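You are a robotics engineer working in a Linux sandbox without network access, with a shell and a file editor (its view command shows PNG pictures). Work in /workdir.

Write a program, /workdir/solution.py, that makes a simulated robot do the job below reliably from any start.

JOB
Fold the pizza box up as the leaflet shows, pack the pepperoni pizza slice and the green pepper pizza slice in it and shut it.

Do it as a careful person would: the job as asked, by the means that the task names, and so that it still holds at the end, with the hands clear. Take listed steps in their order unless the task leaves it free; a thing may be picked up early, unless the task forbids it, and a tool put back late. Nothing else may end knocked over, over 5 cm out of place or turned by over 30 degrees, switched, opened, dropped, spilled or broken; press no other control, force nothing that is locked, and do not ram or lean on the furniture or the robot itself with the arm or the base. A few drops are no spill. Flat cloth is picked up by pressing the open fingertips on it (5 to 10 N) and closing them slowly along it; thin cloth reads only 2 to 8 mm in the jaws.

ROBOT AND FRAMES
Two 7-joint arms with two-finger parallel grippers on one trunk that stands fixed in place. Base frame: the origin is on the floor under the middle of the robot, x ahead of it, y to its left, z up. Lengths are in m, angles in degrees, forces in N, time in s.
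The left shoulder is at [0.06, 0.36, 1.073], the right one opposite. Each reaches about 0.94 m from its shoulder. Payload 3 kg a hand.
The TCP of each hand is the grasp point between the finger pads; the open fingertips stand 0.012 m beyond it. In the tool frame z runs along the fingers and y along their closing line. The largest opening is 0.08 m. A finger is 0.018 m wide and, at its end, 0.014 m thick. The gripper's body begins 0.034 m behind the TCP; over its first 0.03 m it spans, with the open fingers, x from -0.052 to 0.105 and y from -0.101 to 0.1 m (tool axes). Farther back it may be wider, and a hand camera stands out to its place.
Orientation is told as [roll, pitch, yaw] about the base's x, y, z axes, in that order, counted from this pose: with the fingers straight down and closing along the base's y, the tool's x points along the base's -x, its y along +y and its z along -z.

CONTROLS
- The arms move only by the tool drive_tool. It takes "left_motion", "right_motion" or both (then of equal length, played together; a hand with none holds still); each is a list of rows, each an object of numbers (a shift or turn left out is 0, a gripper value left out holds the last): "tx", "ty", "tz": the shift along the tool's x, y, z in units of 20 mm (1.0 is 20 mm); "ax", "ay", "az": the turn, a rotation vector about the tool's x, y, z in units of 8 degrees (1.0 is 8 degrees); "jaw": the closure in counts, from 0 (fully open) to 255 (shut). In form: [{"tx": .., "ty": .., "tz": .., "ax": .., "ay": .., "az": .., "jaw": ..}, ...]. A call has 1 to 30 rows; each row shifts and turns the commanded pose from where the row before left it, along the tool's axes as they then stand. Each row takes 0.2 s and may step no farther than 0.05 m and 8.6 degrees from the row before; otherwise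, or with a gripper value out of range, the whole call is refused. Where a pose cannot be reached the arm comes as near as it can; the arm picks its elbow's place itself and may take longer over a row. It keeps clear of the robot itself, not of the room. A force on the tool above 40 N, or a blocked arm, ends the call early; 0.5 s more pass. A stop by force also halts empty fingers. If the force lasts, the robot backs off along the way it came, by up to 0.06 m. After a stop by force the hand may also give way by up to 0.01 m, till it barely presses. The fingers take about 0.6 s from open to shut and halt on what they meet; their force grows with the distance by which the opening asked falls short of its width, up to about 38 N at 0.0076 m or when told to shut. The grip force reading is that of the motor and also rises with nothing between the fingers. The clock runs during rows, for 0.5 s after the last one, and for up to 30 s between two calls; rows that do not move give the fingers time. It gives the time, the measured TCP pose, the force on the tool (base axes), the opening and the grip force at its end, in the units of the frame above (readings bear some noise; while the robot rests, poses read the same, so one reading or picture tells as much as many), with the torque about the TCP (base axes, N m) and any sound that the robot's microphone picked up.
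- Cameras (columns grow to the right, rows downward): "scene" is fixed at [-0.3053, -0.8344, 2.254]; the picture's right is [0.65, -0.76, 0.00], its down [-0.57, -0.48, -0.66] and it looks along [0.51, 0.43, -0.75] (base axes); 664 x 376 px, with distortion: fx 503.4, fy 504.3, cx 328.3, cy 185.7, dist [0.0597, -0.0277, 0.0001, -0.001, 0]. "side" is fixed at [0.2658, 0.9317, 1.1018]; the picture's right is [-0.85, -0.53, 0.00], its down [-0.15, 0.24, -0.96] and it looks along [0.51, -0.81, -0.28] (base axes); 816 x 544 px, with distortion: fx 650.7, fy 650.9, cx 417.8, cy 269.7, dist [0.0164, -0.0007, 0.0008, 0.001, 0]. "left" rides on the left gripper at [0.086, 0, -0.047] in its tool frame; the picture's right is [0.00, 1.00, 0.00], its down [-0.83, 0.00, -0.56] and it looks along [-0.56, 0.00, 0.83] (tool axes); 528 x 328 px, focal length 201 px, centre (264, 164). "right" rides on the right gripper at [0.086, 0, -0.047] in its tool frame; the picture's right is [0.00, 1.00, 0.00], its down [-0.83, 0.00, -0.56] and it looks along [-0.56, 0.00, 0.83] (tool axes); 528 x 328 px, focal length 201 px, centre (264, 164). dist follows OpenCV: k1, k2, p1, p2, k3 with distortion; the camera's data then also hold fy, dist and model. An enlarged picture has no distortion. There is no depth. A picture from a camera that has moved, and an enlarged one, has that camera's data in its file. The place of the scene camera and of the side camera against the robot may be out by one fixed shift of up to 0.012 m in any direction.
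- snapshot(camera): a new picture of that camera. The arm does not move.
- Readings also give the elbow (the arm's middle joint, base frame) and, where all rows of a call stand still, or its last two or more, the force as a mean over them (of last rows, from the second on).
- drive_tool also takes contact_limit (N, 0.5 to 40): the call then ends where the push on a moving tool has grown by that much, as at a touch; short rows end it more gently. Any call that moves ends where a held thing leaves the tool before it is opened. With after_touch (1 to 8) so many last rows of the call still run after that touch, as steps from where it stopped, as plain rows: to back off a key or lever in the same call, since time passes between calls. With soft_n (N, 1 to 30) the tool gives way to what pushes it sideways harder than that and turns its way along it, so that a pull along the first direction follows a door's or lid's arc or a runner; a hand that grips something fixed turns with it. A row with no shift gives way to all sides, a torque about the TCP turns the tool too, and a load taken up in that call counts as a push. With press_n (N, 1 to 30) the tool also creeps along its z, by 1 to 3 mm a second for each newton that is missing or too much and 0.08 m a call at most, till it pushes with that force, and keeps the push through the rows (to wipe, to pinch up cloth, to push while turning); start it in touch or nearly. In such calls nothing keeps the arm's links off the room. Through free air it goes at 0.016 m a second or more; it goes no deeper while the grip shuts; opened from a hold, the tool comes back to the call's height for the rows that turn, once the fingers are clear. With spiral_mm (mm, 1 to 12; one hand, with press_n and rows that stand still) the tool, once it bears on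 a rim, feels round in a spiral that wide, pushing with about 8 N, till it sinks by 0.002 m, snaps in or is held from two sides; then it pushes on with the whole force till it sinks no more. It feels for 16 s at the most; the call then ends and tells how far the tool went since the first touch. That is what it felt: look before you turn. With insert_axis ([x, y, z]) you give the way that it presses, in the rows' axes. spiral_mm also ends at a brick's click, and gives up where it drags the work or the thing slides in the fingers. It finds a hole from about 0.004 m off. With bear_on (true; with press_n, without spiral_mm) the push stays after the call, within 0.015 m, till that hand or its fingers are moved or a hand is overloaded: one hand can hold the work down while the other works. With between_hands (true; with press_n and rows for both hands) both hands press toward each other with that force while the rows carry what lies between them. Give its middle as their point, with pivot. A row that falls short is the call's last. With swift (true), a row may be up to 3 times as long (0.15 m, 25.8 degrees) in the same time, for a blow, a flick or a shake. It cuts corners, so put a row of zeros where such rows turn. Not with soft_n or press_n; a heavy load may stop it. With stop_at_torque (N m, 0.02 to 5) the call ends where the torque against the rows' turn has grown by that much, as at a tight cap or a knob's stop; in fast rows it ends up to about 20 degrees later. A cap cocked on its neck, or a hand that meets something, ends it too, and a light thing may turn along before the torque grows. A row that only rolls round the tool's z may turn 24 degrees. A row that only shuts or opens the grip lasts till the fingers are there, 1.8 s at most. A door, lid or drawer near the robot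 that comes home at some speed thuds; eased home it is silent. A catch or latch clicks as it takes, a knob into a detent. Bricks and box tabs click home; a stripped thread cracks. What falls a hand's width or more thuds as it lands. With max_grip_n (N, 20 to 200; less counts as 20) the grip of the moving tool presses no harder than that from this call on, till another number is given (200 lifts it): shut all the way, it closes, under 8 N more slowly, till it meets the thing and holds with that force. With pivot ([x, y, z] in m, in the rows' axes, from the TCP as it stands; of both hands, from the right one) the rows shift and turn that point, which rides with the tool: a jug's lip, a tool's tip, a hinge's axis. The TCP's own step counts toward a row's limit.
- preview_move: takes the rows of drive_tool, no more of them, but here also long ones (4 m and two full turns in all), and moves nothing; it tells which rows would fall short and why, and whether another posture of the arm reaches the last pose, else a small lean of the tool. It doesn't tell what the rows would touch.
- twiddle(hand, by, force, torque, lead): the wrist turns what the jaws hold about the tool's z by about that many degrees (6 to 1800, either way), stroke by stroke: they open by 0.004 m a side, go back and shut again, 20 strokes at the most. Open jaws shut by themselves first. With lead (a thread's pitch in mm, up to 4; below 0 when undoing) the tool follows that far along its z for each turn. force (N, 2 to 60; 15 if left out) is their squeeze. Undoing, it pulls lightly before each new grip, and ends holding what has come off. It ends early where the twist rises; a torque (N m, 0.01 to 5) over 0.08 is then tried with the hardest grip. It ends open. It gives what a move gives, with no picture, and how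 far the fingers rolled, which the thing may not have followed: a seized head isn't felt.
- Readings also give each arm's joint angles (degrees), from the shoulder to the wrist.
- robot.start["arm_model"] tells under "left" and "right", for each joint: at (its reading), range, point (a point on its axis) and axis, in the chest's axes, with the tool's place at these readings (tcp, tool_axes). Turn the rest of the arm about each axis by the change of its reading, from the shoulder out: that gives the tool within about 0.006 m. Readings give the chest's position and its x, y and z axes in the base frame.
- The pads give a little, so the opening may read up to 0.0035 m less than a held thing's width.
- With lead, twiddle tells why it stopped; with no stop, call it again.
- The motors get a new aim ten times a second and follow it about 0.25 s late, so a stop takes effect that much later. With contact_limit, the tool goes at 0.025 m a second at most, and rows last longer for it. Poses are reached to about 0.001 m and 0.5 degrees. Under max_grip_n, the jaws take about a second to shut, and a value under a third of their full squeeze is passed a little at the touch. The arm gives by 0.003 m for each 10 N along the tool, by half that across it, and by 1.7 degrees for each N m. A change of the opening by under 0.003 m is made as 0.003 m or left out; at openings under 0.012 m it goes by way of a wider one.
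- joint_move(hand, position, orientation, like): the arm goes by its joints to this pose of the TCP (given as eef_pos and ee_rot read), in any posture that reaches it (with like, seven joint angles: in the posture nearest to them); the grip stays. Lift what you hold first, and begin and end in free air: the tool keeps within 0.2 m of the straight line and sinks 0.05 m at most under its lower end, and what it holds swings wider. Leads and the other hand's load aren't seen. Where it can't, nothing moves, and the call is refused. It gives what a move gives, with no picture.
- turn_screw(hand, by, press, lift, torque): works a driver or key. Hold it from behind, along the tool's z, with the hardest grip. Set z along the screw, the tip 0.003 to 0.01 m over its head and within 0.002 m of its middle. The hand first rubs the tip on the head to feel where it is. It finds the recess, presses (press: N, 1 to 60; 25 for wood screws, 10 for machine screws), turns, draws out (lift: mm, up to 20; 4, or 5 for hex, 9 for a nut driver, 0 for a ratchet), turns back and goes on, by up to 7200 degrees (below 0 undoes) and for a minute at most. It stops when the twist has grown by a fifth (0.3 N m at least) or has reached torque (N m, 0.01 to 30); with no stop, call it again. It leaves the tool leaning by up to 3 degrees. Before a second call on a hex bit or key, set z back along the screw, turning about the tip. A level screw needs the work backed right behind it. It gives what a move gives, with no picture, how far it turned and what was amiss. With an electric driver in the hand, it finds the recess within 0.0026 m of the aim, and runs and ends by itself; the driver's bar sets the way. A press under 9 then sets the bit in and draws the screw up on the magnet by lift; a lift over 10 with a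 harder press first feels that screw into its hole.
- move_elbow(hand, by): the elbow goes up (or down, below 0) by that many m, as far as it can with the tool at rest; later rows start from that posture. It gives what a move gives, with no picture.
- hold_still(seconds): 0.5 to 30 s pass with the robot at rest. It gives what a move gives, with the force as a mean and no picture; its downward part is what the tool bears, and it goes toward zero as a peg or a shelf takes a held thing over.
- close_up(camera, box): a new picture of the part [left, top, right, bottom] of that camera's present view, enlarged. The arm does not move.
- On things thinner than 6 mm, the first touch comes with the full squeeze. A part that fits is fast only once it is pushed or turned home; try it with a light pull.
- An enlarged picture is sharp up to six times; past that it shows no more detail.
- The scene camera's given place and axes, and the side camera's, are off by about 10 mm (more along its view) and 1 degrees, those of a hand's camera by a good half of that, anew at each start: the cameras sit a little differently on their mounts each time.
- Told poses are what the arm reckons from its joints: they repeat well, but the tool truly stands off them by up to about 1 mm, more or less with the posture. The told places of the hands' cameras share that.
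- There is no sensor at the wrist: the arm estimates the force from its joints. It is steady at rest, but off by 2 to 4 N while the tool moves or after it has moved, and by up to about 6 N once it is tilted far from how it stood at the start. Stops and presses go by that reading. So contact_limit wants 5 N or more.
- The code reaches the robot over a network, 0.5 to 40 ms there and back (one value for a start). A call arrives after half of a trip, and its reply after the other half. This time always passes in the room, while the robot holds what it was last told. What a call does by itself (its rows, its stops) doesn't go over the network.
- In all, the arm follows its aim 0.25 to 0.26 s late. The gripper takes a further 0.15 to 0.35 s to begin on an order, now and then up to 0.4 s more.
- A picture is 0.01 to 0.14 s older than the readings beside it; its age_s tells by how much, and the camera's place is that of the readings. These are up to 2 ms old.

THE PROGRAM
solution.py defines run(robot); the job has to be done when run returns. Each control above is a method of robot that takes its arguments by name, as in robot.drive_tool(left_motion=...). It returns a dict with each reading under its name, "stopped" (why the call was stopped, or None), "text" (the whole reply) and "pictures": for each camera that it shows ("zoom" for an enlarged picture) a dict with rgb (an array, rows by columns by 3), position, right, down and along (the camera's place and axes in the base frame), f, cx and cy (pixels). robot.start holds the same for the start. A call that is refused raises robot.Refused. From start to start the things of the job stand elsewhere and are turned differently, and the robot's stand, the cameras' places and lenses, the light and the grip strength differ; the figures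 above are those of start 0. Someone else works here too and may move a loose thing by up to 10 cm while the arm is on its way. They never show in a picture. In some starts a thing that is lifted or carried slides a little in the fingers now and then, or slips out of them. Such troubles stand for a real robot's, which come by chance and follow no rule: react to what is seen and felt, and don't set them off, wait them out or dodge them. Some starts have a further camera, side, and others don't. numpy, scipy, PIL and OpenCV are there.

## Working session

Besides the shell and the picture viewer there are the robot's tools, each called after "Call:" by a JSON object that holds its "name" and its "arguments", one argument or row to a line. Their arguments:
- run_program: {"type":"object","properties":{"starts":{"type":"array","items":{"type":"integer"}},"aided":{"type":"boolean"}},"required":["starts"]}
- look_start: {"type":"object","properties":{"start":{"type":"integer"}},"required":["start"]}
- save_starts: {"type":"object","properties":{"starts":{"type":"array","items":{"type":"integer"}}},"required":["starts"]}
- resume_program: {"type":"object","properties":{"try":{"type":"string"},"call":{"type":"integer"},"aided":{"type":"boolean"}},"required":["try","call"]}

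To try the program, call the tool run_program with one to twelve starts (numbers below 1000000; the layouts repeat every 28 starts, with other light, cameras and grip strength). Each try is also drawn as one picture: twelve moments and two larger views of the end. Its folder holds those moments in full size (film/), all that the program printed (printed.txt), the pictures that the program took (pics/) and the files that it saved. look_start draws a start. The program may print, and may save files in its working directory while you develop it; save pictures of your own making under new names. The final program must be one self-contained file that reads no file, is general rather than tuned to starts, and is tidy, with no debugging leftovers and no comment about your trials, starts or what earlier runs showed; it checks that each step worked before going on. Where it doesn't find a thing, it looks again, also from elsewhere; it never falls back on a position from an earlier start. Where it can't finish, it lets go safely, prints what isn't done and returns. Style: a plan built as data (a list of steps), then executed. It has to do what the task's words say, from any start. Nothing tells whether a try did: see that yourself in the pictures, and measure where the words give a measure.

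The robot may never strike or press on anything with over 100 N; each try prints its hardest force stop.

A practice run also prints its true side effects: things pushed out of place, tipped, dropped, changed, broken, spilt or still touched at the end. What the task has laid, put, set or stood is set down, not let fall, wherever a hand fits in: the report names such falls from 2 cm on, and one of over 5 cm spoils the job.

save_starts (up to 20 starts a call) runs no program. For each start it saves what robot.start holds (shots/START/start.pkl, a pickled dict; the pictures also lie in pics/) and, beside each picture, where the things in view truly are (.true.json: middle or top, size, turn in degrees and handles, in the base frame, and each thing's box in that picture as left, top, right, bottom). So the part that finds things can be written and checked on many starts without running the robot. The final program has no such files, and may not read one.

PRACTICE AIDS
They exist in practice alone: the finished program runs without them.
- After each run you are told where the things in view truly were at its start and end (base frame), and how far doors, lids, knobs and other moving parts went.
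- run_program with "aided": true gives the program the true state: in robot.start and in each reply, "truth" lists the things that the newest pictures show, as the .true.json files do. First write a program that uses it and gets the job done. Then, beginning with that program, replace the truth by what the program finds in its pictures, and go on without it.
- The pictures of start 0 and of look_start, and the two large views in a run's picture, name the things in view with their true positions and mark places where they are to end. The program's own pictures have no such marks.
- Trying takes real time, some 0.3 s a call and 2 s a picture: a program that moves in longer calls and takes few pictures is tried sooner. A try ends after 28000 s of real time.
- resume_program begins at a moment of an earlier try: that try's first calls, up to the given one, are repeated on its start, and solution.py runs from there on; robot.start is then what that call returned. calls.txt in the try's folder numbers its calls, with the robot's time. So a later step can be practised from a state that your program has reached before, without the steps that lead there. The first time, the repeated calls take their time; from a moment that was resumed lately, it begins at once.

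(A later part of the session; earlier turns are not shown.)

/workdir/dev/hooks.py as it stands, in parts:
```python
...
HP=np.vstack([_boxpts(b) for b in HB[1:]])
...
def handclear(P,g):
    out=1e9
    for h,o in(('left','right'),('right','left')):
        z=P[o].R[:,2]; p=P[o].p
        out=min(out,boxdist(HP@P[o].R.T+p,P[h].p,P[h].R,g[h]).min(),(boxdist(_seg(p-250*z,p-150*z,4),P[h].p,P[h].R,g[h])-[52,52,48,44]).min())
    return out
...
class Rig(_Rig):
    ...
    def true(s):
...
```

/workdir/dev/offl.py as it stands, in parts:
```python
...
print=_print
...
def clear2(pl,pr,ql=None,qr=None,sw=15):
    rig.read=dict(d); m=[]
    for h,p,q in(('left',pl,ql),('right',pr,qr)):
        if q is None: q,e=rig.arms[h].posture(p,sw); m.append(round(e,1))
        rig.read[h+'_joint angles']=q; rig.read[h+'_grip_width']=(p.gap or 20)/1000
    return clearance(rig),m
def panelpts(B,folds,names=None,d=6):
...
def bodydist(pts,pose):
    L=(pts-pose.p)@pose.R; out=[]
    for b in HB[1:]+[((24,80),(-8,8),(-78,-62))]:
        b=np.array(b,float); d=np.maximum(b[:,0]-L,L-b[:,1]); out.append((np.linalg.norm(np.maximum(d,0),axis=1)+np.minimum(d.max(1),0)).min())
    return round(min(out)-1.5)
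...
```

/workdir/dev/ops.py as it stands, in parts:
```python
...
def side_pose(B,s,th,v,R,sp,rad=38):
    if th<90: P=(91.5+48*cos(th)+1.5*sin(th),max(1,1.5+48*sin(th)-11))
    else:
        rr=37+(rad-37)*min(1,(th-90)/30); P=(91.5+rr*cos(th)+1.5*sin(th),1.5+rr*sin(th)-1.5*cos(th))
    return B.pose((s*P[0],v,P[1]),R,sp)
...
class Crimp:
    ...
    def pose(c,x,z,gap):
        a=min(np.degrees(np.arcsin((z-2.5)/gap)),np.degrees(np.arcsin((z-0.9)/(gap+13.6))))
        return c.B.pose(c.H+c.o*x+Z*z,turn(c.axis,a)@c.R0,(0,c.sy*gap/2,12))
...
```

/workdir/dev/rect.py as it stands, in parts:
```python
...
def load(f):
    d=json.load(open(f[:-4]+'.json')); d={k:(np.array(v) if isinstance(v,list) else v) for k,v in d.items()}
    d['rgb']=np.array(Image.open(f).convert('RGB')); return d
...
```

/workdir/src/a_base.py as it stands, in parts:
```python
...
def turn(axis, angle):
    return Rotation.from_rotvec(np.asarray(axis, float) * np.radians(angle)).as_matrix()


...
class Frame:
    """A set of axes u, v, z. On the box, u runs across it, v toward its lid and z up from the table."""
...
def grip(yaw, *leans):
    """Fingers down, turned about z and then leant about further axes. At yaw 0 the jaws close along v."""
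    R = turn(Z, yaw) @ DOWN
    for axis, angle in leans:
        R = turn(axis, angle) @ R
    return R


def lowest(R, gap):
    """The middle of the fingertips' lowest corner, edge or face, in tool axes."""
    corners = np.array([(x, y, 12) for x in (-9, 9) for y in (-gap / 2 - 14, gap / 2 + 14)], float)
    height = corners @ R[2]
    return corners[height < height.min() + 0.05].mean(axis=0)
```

View /workdir/dev/a.png

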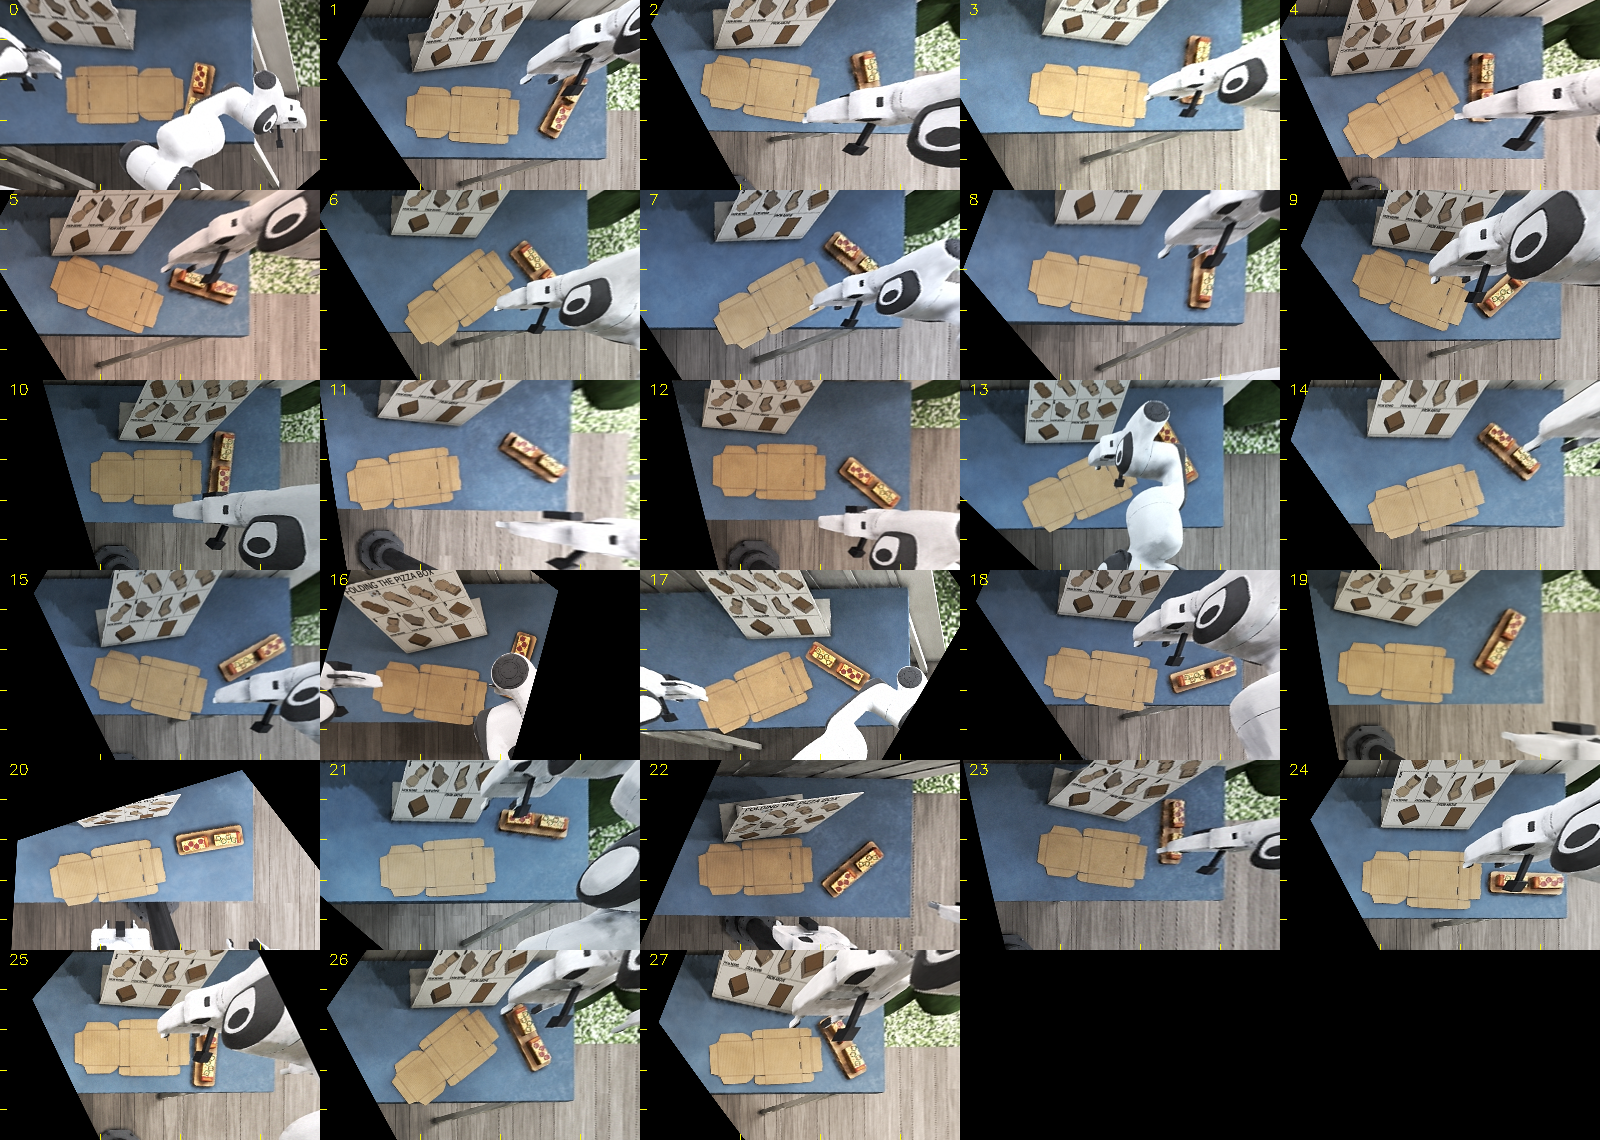

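```bash
cd /workdir; cat > dev/layouts.py <<'E'
import json,glob
LAY={}
for n in range(28):
    T={}
    for f in glob.glob(f'/workdir/shots/{n}/pics/*.true.json'):
        d_=json.load(open(f))
        for t in (d_ if isinstance(d_,list) else d_.get('things',d_)): T[t['name']]=t
    LAY[n]=T
E
cat > /tmp/s3.py <<'E'
exec(open('/workdir/dev/offl.py').read())
exec(open('/workdir/dev/ops.py').read())
exec(open('/workdir/dev/layouts.py').read())
def holds(B):
    for name,at,R,g in (('v22',(0,-70),grip(180,(U,22)),20),('v28',(-20,-85),grip(180,(U,28)),30),('u30',(55,-75),grip(-90,(U,30)),80),('u42',(55,-80),grip(-90,(U,42)),80),
        ('d40',(10,-80),grip(-90-35,(turn(Z,-35)@U,40)),20)):
        yield name,B.pose((*at,3),R,lowest(R,g),g)
B=Frame((0,0,740),0)
for name,p in holds(B):
    print(name,[bodydist(panelpts(B,{'left side':a},['left side','left front ear','left back ear']),p) for a in (60,90,120,145)],(HP@p.R.T+p.p)[:,2].min()-740,
      [round(handclear({'left':side_pose(B,-1,a,65,grip(-90),(0,24,12)),'right':p},{'left':20,'right':p.gap})) for a in (30,90,145)])
for n,T in LAY.items():
    b=T['pizza box']; B=Frame((*(1000*np.array(b['centre'][:2])),740),(b['yaw']+90)%180-90)
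    k=side_pose(B,-1,145,65,grip(-90),(0,24,12)); out=[]
    for name,p in holds(B):
        c,m=clear2(k,p); out.append('%s %s'%(name,'%d/%d'%c if max(m)<0.5 else 'miss%d'%max(m)))
    print(n,out)
E
python3 /tmp/s3.py
```

```text
v22 [59, 38, 18, 26] 16.805749617047013 [27, 12, 6]
v28 [42, 19, 14, 9] 9.813636750926548 [28, 26, 24]
u30 [55, 43, 20, 9] 28.631397208144108 [100, 64, 43]
u42 [51, 42, 21, 6] 14.431218721466962 [115, 85, 70]
d40 [4, -9, -11, -1] 16.849789545335966 [65, 49, 43]
0 ['v22 miss24', 'v28 miss4', 'u30 miss42', 'u42 miss33', 'd40 101/43']
1 ['v22 48/6', 'v28 58/24', 'u30 75/43', 'u42 116/70', 'd40 69/43']
2 ['v22 52/6', 'v28 60/24', 'u30 miss10', 'u42 142/70', 'd40 116/43']
3 ['v22 58/6', 'v28 63/24', 'u30 105/43', 'u42 127/70', 'd40 38/43']
4 ['v22 miss27', 'v28 miss14', 'u30 miss61', 'u42 miss61', 'd40 66/43']
5 ['v22 70/6', 'v28 81/24', 'u30 84/43', 'u42 109/70', 'd40 118/43']
6 ['v22 miss0', 'v28 31/24', 'u30 miss34', 'u42 miss40', 'd40 47/43']
7 ['v22 16/6', 'v28 42/24', 'u30 miss15', 'u42 miss16', 'd40 48/43']
8 ['v22 59/6', 'v28 63/24', 'u30 101/43', 'u42 123/70', 'd40 40/43']
9 ['v22 79/6', 'v28 81/24', 'u30 92/43', 'u42 117/70', 'd40 126/43']
10 ['v22 43/6', 'v28 61/24', 'u30 80/43', 'u42 118/70', 'd40 48/43']
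11 ['v22 miss76', 'v28 miss53', 'u30 miss100', 'u42 miss92', 'd40 miss48']
12 ['v22 58/6', 'v28 67/24', 'u30 miss3', 'u42 127/70', 'd40 54/43']
13 ['v22 25/6', 'v28 49/24', 'u30 miss26', 'u42 miss25', 'd40 54/43']
14 ['v22 16/6', 'v28 37/24', 'u30 68/43', 'u42 116/70', 'd40 54/43']
15 ['v22 70/6', 'v28 59/24', 'u30 73/43', 'u42 120/70', 'd40 129/43']
16 ['v22 89/6', 'v28 93/24', 'u30 110/43', 'u42 124/70', 'd40 40/43']
17 ['v22 28/6', 'v28 53/24', 'u30 miss17', 'u42 miss16', 'd40 53/43']
18 ['v22 63/6', 'v28 66/24', 'u30 79/43', 'u42 116/70', 'd40 69/43']
19 ['v22 60/6', 'v28 66/24', 'u30 108/43', 'u42 130/70', 'd40 41/43']
20 ['v22 60/6', 'v28 80/24', 'u30 miss16', 'u42 miss9', 'd40 73/43']
21 ['v22 66/6', 'v28 81/24', 'u30 97/43', 'u42 126/70', 'd40 64/43']
22 ['v22 61/6', 'v28 75/24', 'u30 miss12', 'u42 miss5', 'd40 61/43']
23 ['v22 59/6', 'v28 63/24', 'u30 87/43', 'u42 118/70', 'd40 47/43']
24 ['v22 59/6', 'v28 64/24', 'u30 79/43', 'u42 116/70', 'd40 69/43']
25 ['v22 54/6', 'v28 71/24', 'u30 88/43', 'u42 121/70', 'd40 56/43']
26 ['v22 miss21', 'v28 miss13', 'u30 miss58', 'u42 miss63', 'd40 59/43']
27 ['v22 50/6', 'v28 71/24', 'u30 83/43', 'u42 119/70', 'd40 47/43']
```

```bash
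cd /workdir; ls; ls src dev; wc -l src/* dev/*.py; cat src/a_base.py
```

```text
__pycache__
dev
pics
runs
shots
solution.py
src
start0
dev:
a.png
an11.py
an12.py
armmodel.txt
b.png
e1.py
e10.py
e11.py
e12.py
e13.py
e14.py
e15.py
e16.py
e17.py
e18.py
e19.py
e2.py
e20.py
e21.py
e22.py
e23.py
e24.py
e25.py
e3.py
e4.py
e5.py
e6.py
e7.py
e8.py
e9.py
fitc.py
hooks.py
last.sh
layouts.py
lib0.py
lib1.py
mk.sh
offl.py
ops.py
ops2.py
rect.py
summ.py
t2.py
t3.py
t_ik.py
tile.py

src:
a_base.py
b_box.py
  243 src/a_base.py
   32 src/b_box.py
   19 dev/an11.py
   14 dev/an12.py
   17 dev/e1.py
   35 dev/e10.py
   17 dev/e11.py
   16 dev/e12.py
   14 dev/e13.py
    9 dev/e14.py
    8 dev/e15.py
   11 dev/e16.py
    9 dev/e17.py
   20 dev/e18.py
   16 dev/e19.py
   31 dev/e2.py
   14 dev/e20.py
   10 dev/e21.py
   15 dev/e22.py
   15 dev/e23.py
    7 dev/e24.py
    5 dev/e25.py
   37 dev/e3.py
   26 dev/e4.py
   11 dev/e5.py
   34 dev/e6.py
   27 dev/e7.py
   27 dev/e8.py
   18 dev/e9.py
   37 dev/fitc.py
  118 dev/hooks.py
    8 dev/layouts.py
   98 dev/lib0.py
   27 dev/lib1.py
   34 dev/offl.py
  296 dev/ops.py
  111 dev/ops2.py
   17 dev/rect.py
   11 dev/summ.py
   11 dev/t2.py
   19 dev/t3.py
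   11 dev/t_ik.py
   13 dev/tile.py
 1568 total
import cv2
import numpy as np
from scipy.optimize import least_squares
from scipy.spatial.transform import Rotation

# Lengths are in millimetres and angles in degrees, except in calls to the robot.
HANDS = ("left", "right")
U, V, Z = np.eye(3)
DOWN = np.diag([-1.0, 1.0, -1.0])


class Trouble(Exception):
    """A step could not be done."""


def vec(*xyz):
    return np.array(xyz, float)


def turn(axis, angle):
    return Rotation.from_rotvec(np.asarray(axis, float) * np.radians(angle)).as_matrix()


def cos(angle):
    return np.cos(np.radians(angle))


def sin(angle):
    return np.sin(np.radians(angle))


def wrap(angle):
    return (angle + 180.0) % 360.0 - 180.0


class Pose:
    """A place and orientation of the TCP, and the opening of the jaws (None keeps it)."""

    def __init__(self, p, R, gap=None):
        self.p, self.R, self.gap = np.array(p, float), R, gap

    def shifted(self, by, gap=None):
        return Pose(self.p + by, self.R, self.gap if gap is None else gap)

    def towards(self, other, step, angle):
        """Poses in even steps along the straight way to another pose."""
        rv = Rotation.from_matrix(self.R.T @ other.R).as_rotvec()
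        n = int(np.ceil(max(np.linalg.norm(other.p - self.p) / step, np.degrees(np.linalg.norm(rv)) / angle, 1)))
        return [Pose(self.p + (other.p - self.p) * k / n, self.R @ Rotation.from_rotvec(rv * k / n).as_matrix(), other.gap)
                for k in range(1, n + 1)]


class Arm:
    """Kinematics of one arm, used to choose postures with the elbow up and out."""

    def __init__(self, model, chest, chest_axes, outward):
        A = np.array(chest_axes, float).T
        self.at = np.array(model["at"], float)
        self.range = np.array(model["range"], float)
        self.points = 1000 * (np.array(model["point"]) @ A.T + chest)
        self.axes = np.array(model["axis"]) @ A.T
        self.axes /= np.linalg.norm(self.axes, axis=1)[:, None]
        self.tcp = 1000 * (A @ model["tcp"] + chest)
        self.tool = Rotation.from_matrix(A @ np.array(model["tool_axes"]).T).as_matrix()
        self.outward = outward

    def forward(self, q):
        """The joints' points and axes, and the tool's place and orientation."""
        turns = Rotation.from_rotvec(self.axes * np.radians(q - self.at)[:, None]).as_matrix()
        R, t, points, axes = np.eye(3), np.zeros(3), [], []
        for step, point, axis in zip(turns, self.points, self.axes):
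            points.append(R @ point + t)
            axes.append(R @ axis)
            R, t = R @ step, t + R @ (point - step @ point)
        return np.array(points), np.array(axes), R @ self.tcp + t, R @ self.tool

    def compliance(self, q):
        """How far the tool gives, in millimetres for each newton."""
        points, axes, p, R = self.forward(np.array(q, float))
        J = np.cross(axes, (p - points) / 1000).T
        return J @ np.diag([0.45, 0.45, 0.58, 0.58, 1.0, 1.0, 1.0]) @ J.T + 0.2 * np.eye(3) + 0.12 * np.outer(R[:, 2], R[:, 2])

    def posture(self, pose, swivel=15.0, near=None):
        """Joint angles for a pose (next to given ones, if any), and by how much they miss it."""
        def misfit(q):
            points, _, p, R = self.forward(q)
            reach, upper = points[4] - points[0], points[3] - points[0]
            side = np.cross(Z, reach) * self.outward
            side /= np.linalg.norm(side)
            up = np.cross(reach, side) * self.outward / np.linalg.norm(reach)
            swing = np.degrees(np.arctan2(upper @ side, upper @ up))
            twist = np.degrees(Rotation.from_matrix(R @ pose.R.T).as_rotvec())
            return np.r_[p - pose.p, 2 * twist, 0.02 * (swing - swivel), 0.002 * q[[0, 2, 4]]]

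        low, high = self.range[:, 0] + 4, self.range[:, 1] - 4
        best = None
        for guess in [vec(0, 15, 0, 110, 0, 55, roll) for roll in (-45, -150, 60)] if near is None else [near]:
            fit = least_squares(misfit, np.clip(guess, low + 0.1, high - 0.1), bounds=(low, high), x_scale=30.0, max_nfev=60)
            if best is None or fit.cost < best.cost:
                best = fit
            if best.cost < 0.1:
                break
        return best.x, np.linalg.norm(best.fun[:6])


class Rig:
    """The two arms: keeps what they were told and what they last read."""

    def __init__(self, robot):
        self.robot = robot
        self.read = robot.start
        chest, axes = np.array(self.read["chest position"]), self.read["chest axes"]
        self.arms = {h: Arm(self.read["arm_model"][h], chest, axes, 1 if h == "left" else -1) for h in HANDS}
        self.aim = {h: self.pose(h) for h in HANDS}

    def call(self, name, **args):
        reply = getattr(self.robot, name)(**args)
        if "left_eef_pos" in reply:
            self.read = reply
        return reply

    def pose(self, hand):
        R = Rotation.from_euler("xyz", self.read[hand + "_ee_rot"], degrees=True).as_matrix() @ DOWN
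        return Pose(1000 * np.array(self.read[hand + "_eef_pos"]), R)

    def force(self, hand):
        return np.array(self.read[hand + "_wrist_force"], float)

    def gap(self, hand):
        return 1000 * self.read[hand + "_grip_width"]

    def give(self, hand, push):
        """How far beyond a thing the aim has to lie for the tool to push it with this force."""
        return self.arms[hand].compliance(self.read[hand + "_joint angles"]) @ push

    def rows(self, hand, poses):
        last, rows = self.aim[hand], []
        for pose in poses:
            shift = last.R.T @ (pose.p - last.p) / 20
            twist = np.degrees(Rotation.from_matrix(last.R.T @ pose.R).as_rotvec()) / 8
            row = {k: round(float(x), 5) for k, x in zip(("tx", "ty", "tz", "ax", "ay", "az"), (*shift, *twist))}
            if pose.gap is not None:
                row["jaw"] = float(np.clip(255 * (1 - pose.gap / 80), 0, 255))
            rows.append(row)
            last = pose
        return rows

    def line(self, hand, poses, step=40.0, angle=8.0):
        """The rows' poses from the hand's present aim through the given poses."""
        out = [self.aim[hand]]
        for pose in poses:
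            out += out[-1].towards(pose, step, angle)
        return out[1:]

    def play(self, paths, **options):
        """Plays one path of poses for each given hand. False if it was cut short."""
        n = max(map(len, paths.values()))
        paths = {h: path + [path[-1]] * (n - len(path)) for h, path in paths.items()}
        for i in range(0, n, 30):
            parts = {h: path[i:i + 30] for h, path in paths.items()}
            reply = self.call("drive_tool", **{h + "_motion": self.rows(h, part) for h, part in parts.items()}, **options)
            if reply["stopped"]:
                self.aim = {h: self.pose(h) for h in HANDS}
                return False
            if "out of reach" in reply["text"]:
                self.aim.update({h: self.pose(h) for h in paths})
                return False
            self.aim.update({h: part[-1] for h, part in parts.items()})
        return True

    def move(self, hand, *poses, step=40.0, angle=8.0, **options):
        return self.play({hand: self.line(hand, poses, step, angle)}, **options)

    def shift(self, hand, by, gap=None, step=40.0, **options):
        return self.move(hand, self.aim[hand].shifted(by, gap), step=step, **options)

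    def travel(self, hand, pose, swivel=15.0, then=()):
        """Goes through free air to a pose, ending with the elbow up and out in a posture that can go on to further poses."""
        q = None
        for each in reversed([pose, *then]):
            q, miss = self.arms[hand].posture(each, swivel, q)
        angles = Rotation.from_matrix(pose.R @ DOWN).as_euler("xyz", degrees=True)
        try:
            self.call("joint_move", hand=hand, position=(pose.p / 1000).tolist(), orientation=angles.tolist(), like=q.tolist())
        except self.robot.Refused:
            return self.move(hand, pose)
        self.aim[hand] = Pose(pose.p, pose.R)
        return pose.gap is None or self.move(hand, pose)

    def settle(self, hand, pose, axes=(1, 1, 1)):
        """Moves the aim so that the hand's reading comes to a pose along the chosen base axes."""
        error = (pose.p - self.pose(hand).p) * axes
        return np.linalg.norm(error) < 0.25 or self.shift(hand, error, step=2.0)


class Frame:
    """A set of axes u, v, z. On the box, u runs across it, v toward its lid and z up from the table."""

    def __init__(self, origin, axes):
        self.origin = np.array(origin, float)
        self.axes = axes if np.ndim(axes) else turn(Z, axes)
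        self.yaw = np.degrees(np.arctan2(self.axes[1, 0], self.axes[0, 0]))

    def point(self, *at):
        return self.origin + self.axes @ vec(*at)

    def way(self, *along):
        return self.axes @ vec(*along)

    def local(self, p):
        return (np.asarray(p) - self.origin) @ self.axes

    def turned(self, about, axis, angle):
        """These axes, turned about a line through one of their points."""
        R = turn(axis, angle)
        return Frame(self.point(*(about - R @ about)), self.axes @ R)

    def pose(self, at, R, spot=(0, 0, 12), gap=None):
        """The pose that brings a spot of the tool to a point, with the orientation R in these axes."""
        return Pose(self.point(*(vec(*at) - R @ vec(*spot))), self.axes @ R, gap)


def tool(along, camera):
    """The orientation with the fingers along one direction and the camera toward another."""
    z = vec(*along) / np.linalg.norm(along)
    y = np.cross(z, camera)
    y /= np.linalg.norm(y)
    return np.c_[np.cross(y, z), y, z]


def grip(yaw, *leans):
    """Fingers down, turned about z and then leant about further axes. At yaw 0 the jaws close along v."""
    R = turn(Z, yaw) @ DOWN
    for axis, angle in leans:
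        R = turn(axis, angle) @ R
    return R


def lowest(R, gap):
    """The middle of the fingertips' lowest corner, edge or face, in tool axes."""
    corners = np.array([(x, y, 12) for x in (-9, 9) for y in (-gap / 2 - 14, gap / 2 + 14)], float)
    height = corners @ R[2]
    return corners[height < height.min() + 0.05].mean(axis=0)
```

```bash
cd /workdir; cat src/b_box.py; cat dev/hooks.py; cat dev/mk.sh
```

```text
# The flat blank in the box's axes. Each panel: its parent, a point on its crease, the way it extends, its outline.
def mirrored(half):
    return half + [(-u, v) for u, v in reversed(half)]


PANELS = {
    "base": (None, (0, 0), None, mirrored([(91.5, -96.5), (91.5, 96.5)])),
    "front wall": ("base", (0, -96.5), -V, mirrored([(93, -96.5), (93, -144.5)])),
    "wall top": ("front wall", (0, -144.5), -V, mirrored([(89, -144.5), (89, -151.3)])),
    "inner wall": ("wall top", (0, -151.3), -V,
                   mirrored([(89, -151.3), (86, -198), (66, -198), (64, -200.5), (32, -200.5), (30, -198)])),
    "back wall": ("base", (0, 96.5), V, mirrored([(93, 96.5), (93, 144.7)])),
    "lid": ("back wall", (0, 144.7), V, mirrored([(87, 144.7), (87, 327.7)])),
    "flap": ("lid", (0, 327.7), V, mirrored([(82, 327.7), (70, 367)])),
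}
for SIGN, NAME in ((-1, "left"), (1, "right")):
    for PART, PARENT, CREASE, WAY, OUTLINE in (
            ("side", "base", (91.5, 0), SIGN * U, [(91.5, -93.2), (139.5, -93.2), (139.5, 93.2), (91.5, 93.2)]),
            ("front ear", NAME + " side", (115, -93.2), -V, [(95, -93.2), (137.5, -93.2), (137.5, -131), (128, -151), (95, -151)]),
            ("back ear", NAME + " side", (115, 93.2), V, [(95, 93.2), (137.5, 93.2), (137.5, 128), (128, 147), (95, 147)]),
            ("wing", "lid", (87, 240), SIGN * U, [(87, 148), (97, 153), (106, 160), (114, 170), (121, 182), (125.5, 195), (125.5, 305), (87, 320)])):
        PANELS[NAME + " " + PART] = (PARENT, (SIGN * CREASE[0], CREASE[1]), WAY, [(SIGN * u, v) for u, v in OUTLINE])


def panel(box, name, folds):
    """The axes that carry the flat blank's coordinates of a panel to where it stands with these folds."""
    parent, crease, way, _ = PANELS[name]
    if parent is None:
        return box
    return panel(box, parent, folds).turned(vec(*crease, 1.5), np.cross(way, Z), folds.get(name, 0.0))

# ---------------- dev only ----------------
import pickle, sys, time
from PIL import Image
_log=open('log.txt','w'); _print=print
def print(*a,**k):
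    _print(*a,**k,file=_log); _log.flush()
np.set_printoptions(suppress=True,linewidth=220,precision=1)
def _seg(a,b,n=8): return a+(b-a)*np.linspace(0,1,n)[:,None]
HB=[((-9,9),(-54,54),(-5,12)),((-24,24),(-101,101),(-60,-34)),((-31,31),(-103,103),(-108,-60)),((-53,-28),(-18,18),(-80,-43)),((75,108),(-17,17),(-81,-48))]
def _boxpts(bx,d=12):
    g=[np.linspace(a,b,max(2,int((b-a)/d)+1)) for a,b in bx]
    return np.stack(np.meshgrid(*g),-1).reshape(-1,3)
HP=np.vstack([_boxpts(b) for b in HB[1:]])
def spheres(arm,q):
    P,A,p,R=arm.forward(np.array(q,float)); z=R[:,2]
    S=[np.c_[_seg(P[0],P[2]),[65]*8],np.c_[_seg(P[2],P[3],3),[68]*3],np.c_[_seg(P[3],P[4],10),[58]*10],np.c_[_seg(P[4],p-210*z,3),[55]*3],np.c_[_seg(p-250*z,p-150*z,4),[52,52,48,44]]]
    b=-arm.outward*A[5]; f=(P[3]-P[4])/np.linalg.norm(P[3]-P[4])
    S.append(np.array([[*(P[4]+75*b),55],[*(P[4]+85*b+50*f),40],[*(P[4]+80*b+100*f),35],[*(P[4]+55*b+160*f),40]]))
    return np.vstack(S),p,R
def boxdist(pts,p,R,gap):
    L=(pts-p)@R; out=[]
    for i,b in enumerate(HB):
        b=np.array(b,float)
        if i==0: b[1]=(-gap/2-24,gap/2+24); b[2]=(-34,12)
        d=np.maximum(b[:,0]-L,L-b[:,1]); out.append(np.linalg.norm(np.maximum(d,0),axis=1)+np.minimum(d.max(1),0))
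    return np.min(out,0)
def clearance(rig):
    S={h:spheres(rig.arms[h],rig.read[h+'_joint angles']) for h in HANDS}
    a,b=S['left'][0],S['right'][0]
    arm=(np.linalg.norm(a[:,None,:3]-b[None,:,:3],axis=2)-a[:,3:]-b[:,3]).min()
    hand=1e9
    for h,o in(('left','right'),('right','left')):
        s,p,R=S[h]; s2,p2,R2=S[o]
        hand=min(hand,(boxdist(s2[:,:3],p,R,rig.gap(h))-s2[:,3]).min(),boxdist(HP@R2.T+p2,p,R,rig.gap(h)).min())
    return round(arm),round(hand)
def tableclear(arm,q,edge=430):
    S=spheres(arm,q)[0]; return round(float((np.hypot(np.maximum(S[:,2]-740,0),np.maximum(edge-S[:,0],0))-S[:,3]).min()))
def handclear(P,g):
    out=1e9
    for h,o in(('left','right'),('right','left')):
        z=P[o].R[:,2]; p=P[o].p
        out=min(out,boxdist(HP@P[o].R.T+p,P[h].p,P[h].R,g[h]).min(),(boxdist(_seg(p-250*z,p-150*z,4),P[h].p,P[h].R,g[h])-[52,52,48,44]).min())
    return out
HIDE=[]
_Rig=Rig
class Rig(_Rig):
    def __init__(s,robot):
        s.T={}; s.k=0; s.cams={}; s.n=0; s.stops=0; s.rec=[]; s.robot=robot
        st=dict(robot.start)
        s.eat(st)
        if 'left_eef_pos' not in st or 'chest position' not in st: st.update(robot.hold_still(seconds=0.5)); s.n+=1
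        st.setdefault('arm_model',ARM_MODEL)
        class P: pass
        p=P(); p.start=st
        _Rig.__init__(s,p); s.robot=robot
    def eat(s,r):
        for t in r.get('truth',[]) or []: s.T[t['name'].replace('pizza box ','')]=t; t['n']=s.n
    def call(s,name,**a):
        try: r=_Rig.call(s,name,**a)
        except s.robot.Refused as e:
            print('REFUSED',name,str(e)[:200]); raise
        s.n+=1; s.eat(r)
        if r.get('stopped'):
            print('STOP',s.n,r['stopped'][:200]); s.stops+=1
            if s.stops>25 or name=='joint_move': raise SystemExit
        for l in r['text'].split('\n'):
            if 'out of reach' in l: print('SHORT',s.n,l[:200]); raise SystemExit
            if 'sound' in l or 'heard' in l: print('SOUND',s.n,l[:200])
        if name in('drive_tool','joint_move'):
            c=clearance(s)
            c=(*c,*[tableclear(s.arms[h],s.read[h+'_joint angles']) for h in HANDS])
            if min(c)<6: print('CLEAR',s.n,c)
        return r
    def play(s,paths,**o):
        n=max(map(len,paths.values())); g={h:s.gap(h) for h in HANDS}; worst=1e9
        for i in range(n):
            P={h:(paths[h][min(i,len(paths[h])-1)] if h in paths else s.aim[h]) for h in HANDS}
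            for h in HANDS: g[h]=g[h] if P[h].gap is None else P[h].gap
            if np.linalg.norm(P['left'].p-P['right'].p)<330: worst=min(worst,handclear(P,g))
        if worst<2: print('ABORT hands would meet',s.n,worst); raise SystemExit
        ok=_Rig.play(s,paths,**o)
        for h in HANDS:
            if ok: s.rec.append((h,s.read[h+'_joint angles'],s.pose(h).p-s.aim[h].p,Rotation.from_matrix(s.pose(h).R@s.aim[h].R.T).as_rotvec(),s.force(h),s.read[h+'_torque']))
        pickle.dump(s.rec,open('rec.pkl','wb'))
        return ok
    def st(s,h,tag='',B=None):
        B=B or s.B; p=s.pose(h)
        print(' ',s.n,tag,h[0],'tip',B.local(p.p+12*p.R[:,2]),'err',(p.p-s.aim[h].p)@B.axes,'F',s.force(h)@B.axes,'w %.1f %.1f'%(s.gap(h),s.read[h+'_grip_force']),'cl',clearance(s))
    def zoom(s,cam,P,rad):
        if cam not in s.cams or cam in HANDS: s.cams[cam]=s.call('snapshot',camera=cam)['pictures'][cam]
        pic=s.cams[cam]
        d=P/1000-pic['position']; z=d@pic['along']
        u=pic['cx']+pic['f']*(d@pic['right'])/z; v=pic['cy']+pic['f']*(d@pic['down'])/z; r=pic['f']*rad/1000/z
        H,W=pic['rgb'].shape[:2]; ru=r*W/H
        return s.call('close_up',camera=cam,box=[int(max(0,u-ru)),int(max(0,v-r)),int(min(W,u+ru)),int(min(H,v+r))])['pictures']['zoom']
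    def save(s,img,tag):
        s.k+=1; Image.fromarray(img).save('v%02d_%s.png'%(s.k,str(tag).replace(' ','')))
    def true(s):
        M={'pizza box':(0,0),'right side':(91.5,0),'left side':(-91.5,0),'front wall':(0,-96.5),'back wall':(0,96.5)}
        n=max(s.T[k]['n'] for k in M if k in s.T)
        ks=[k for k in M if k in s.T and s.T[k]['n']>=n-1]
        if len(ks)<2: return s.B
        A=np.array([M[k] for k in ks]);Q=1000*np.array([s.T[k].get('pivot',s.T[k]['centre'])[:2] for k in ks]);a=A-A.mean(0);q=Q-Q.mean(0)
        th=np.degrees(np.arctan2((a[:,0]*q[:,1]-a[:,1]*q[:,0]).sum(),(a*q).sum()))
        c=Q.mean(0)-turn(Z,th)[:2,:2]@A.mean(0)
        s.B=Frame((*c,740),th)
        return s.B
    def ang(s,k): return s.T[k]['now']
    def look(s,tag,P=(0,0,30),rad=170,cams=('scene',)):
        if not hasattr(s,'B'):
            s.cams['scene']=s.call('snapshot',camera='scene')['pictures']['scene']; s.true()
        for c in cams:
            if c in HANDS: s.save(s.call('snapshot',camera=c)['pictures'][c]['rgb'],tag+c[0])
            else: s.save(s.zoom(c,s.B.point(*P),rad)['rgb'],tag)
        B=s.true(); b=s.T['pizza box']
        print('LOOK',s.n,tag,B.origin[:2],round(B.yaw,1),'t',b['tilt'],b['centre'][2],' '.join('%s=%d%s'%(k.replace('left ','L').replace('right ','R').replace('front ','f').replace('back ','b').replace(' ',''),round(t['now']),'' if t['n']>=s.n-len(cams) else '?') for k,t in sorted(s.T.items()) if "now" in t and abs(t["now"])>1.5 and not any(x in k for x in HIDE)))
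        return B
#!/bin/bash
cd /workdir; cat src/a_base.py src/b_box.py dev/armmodel.txt dev/hooks.py "$@" > solution.py; python3 -m py_compile solution.py
```

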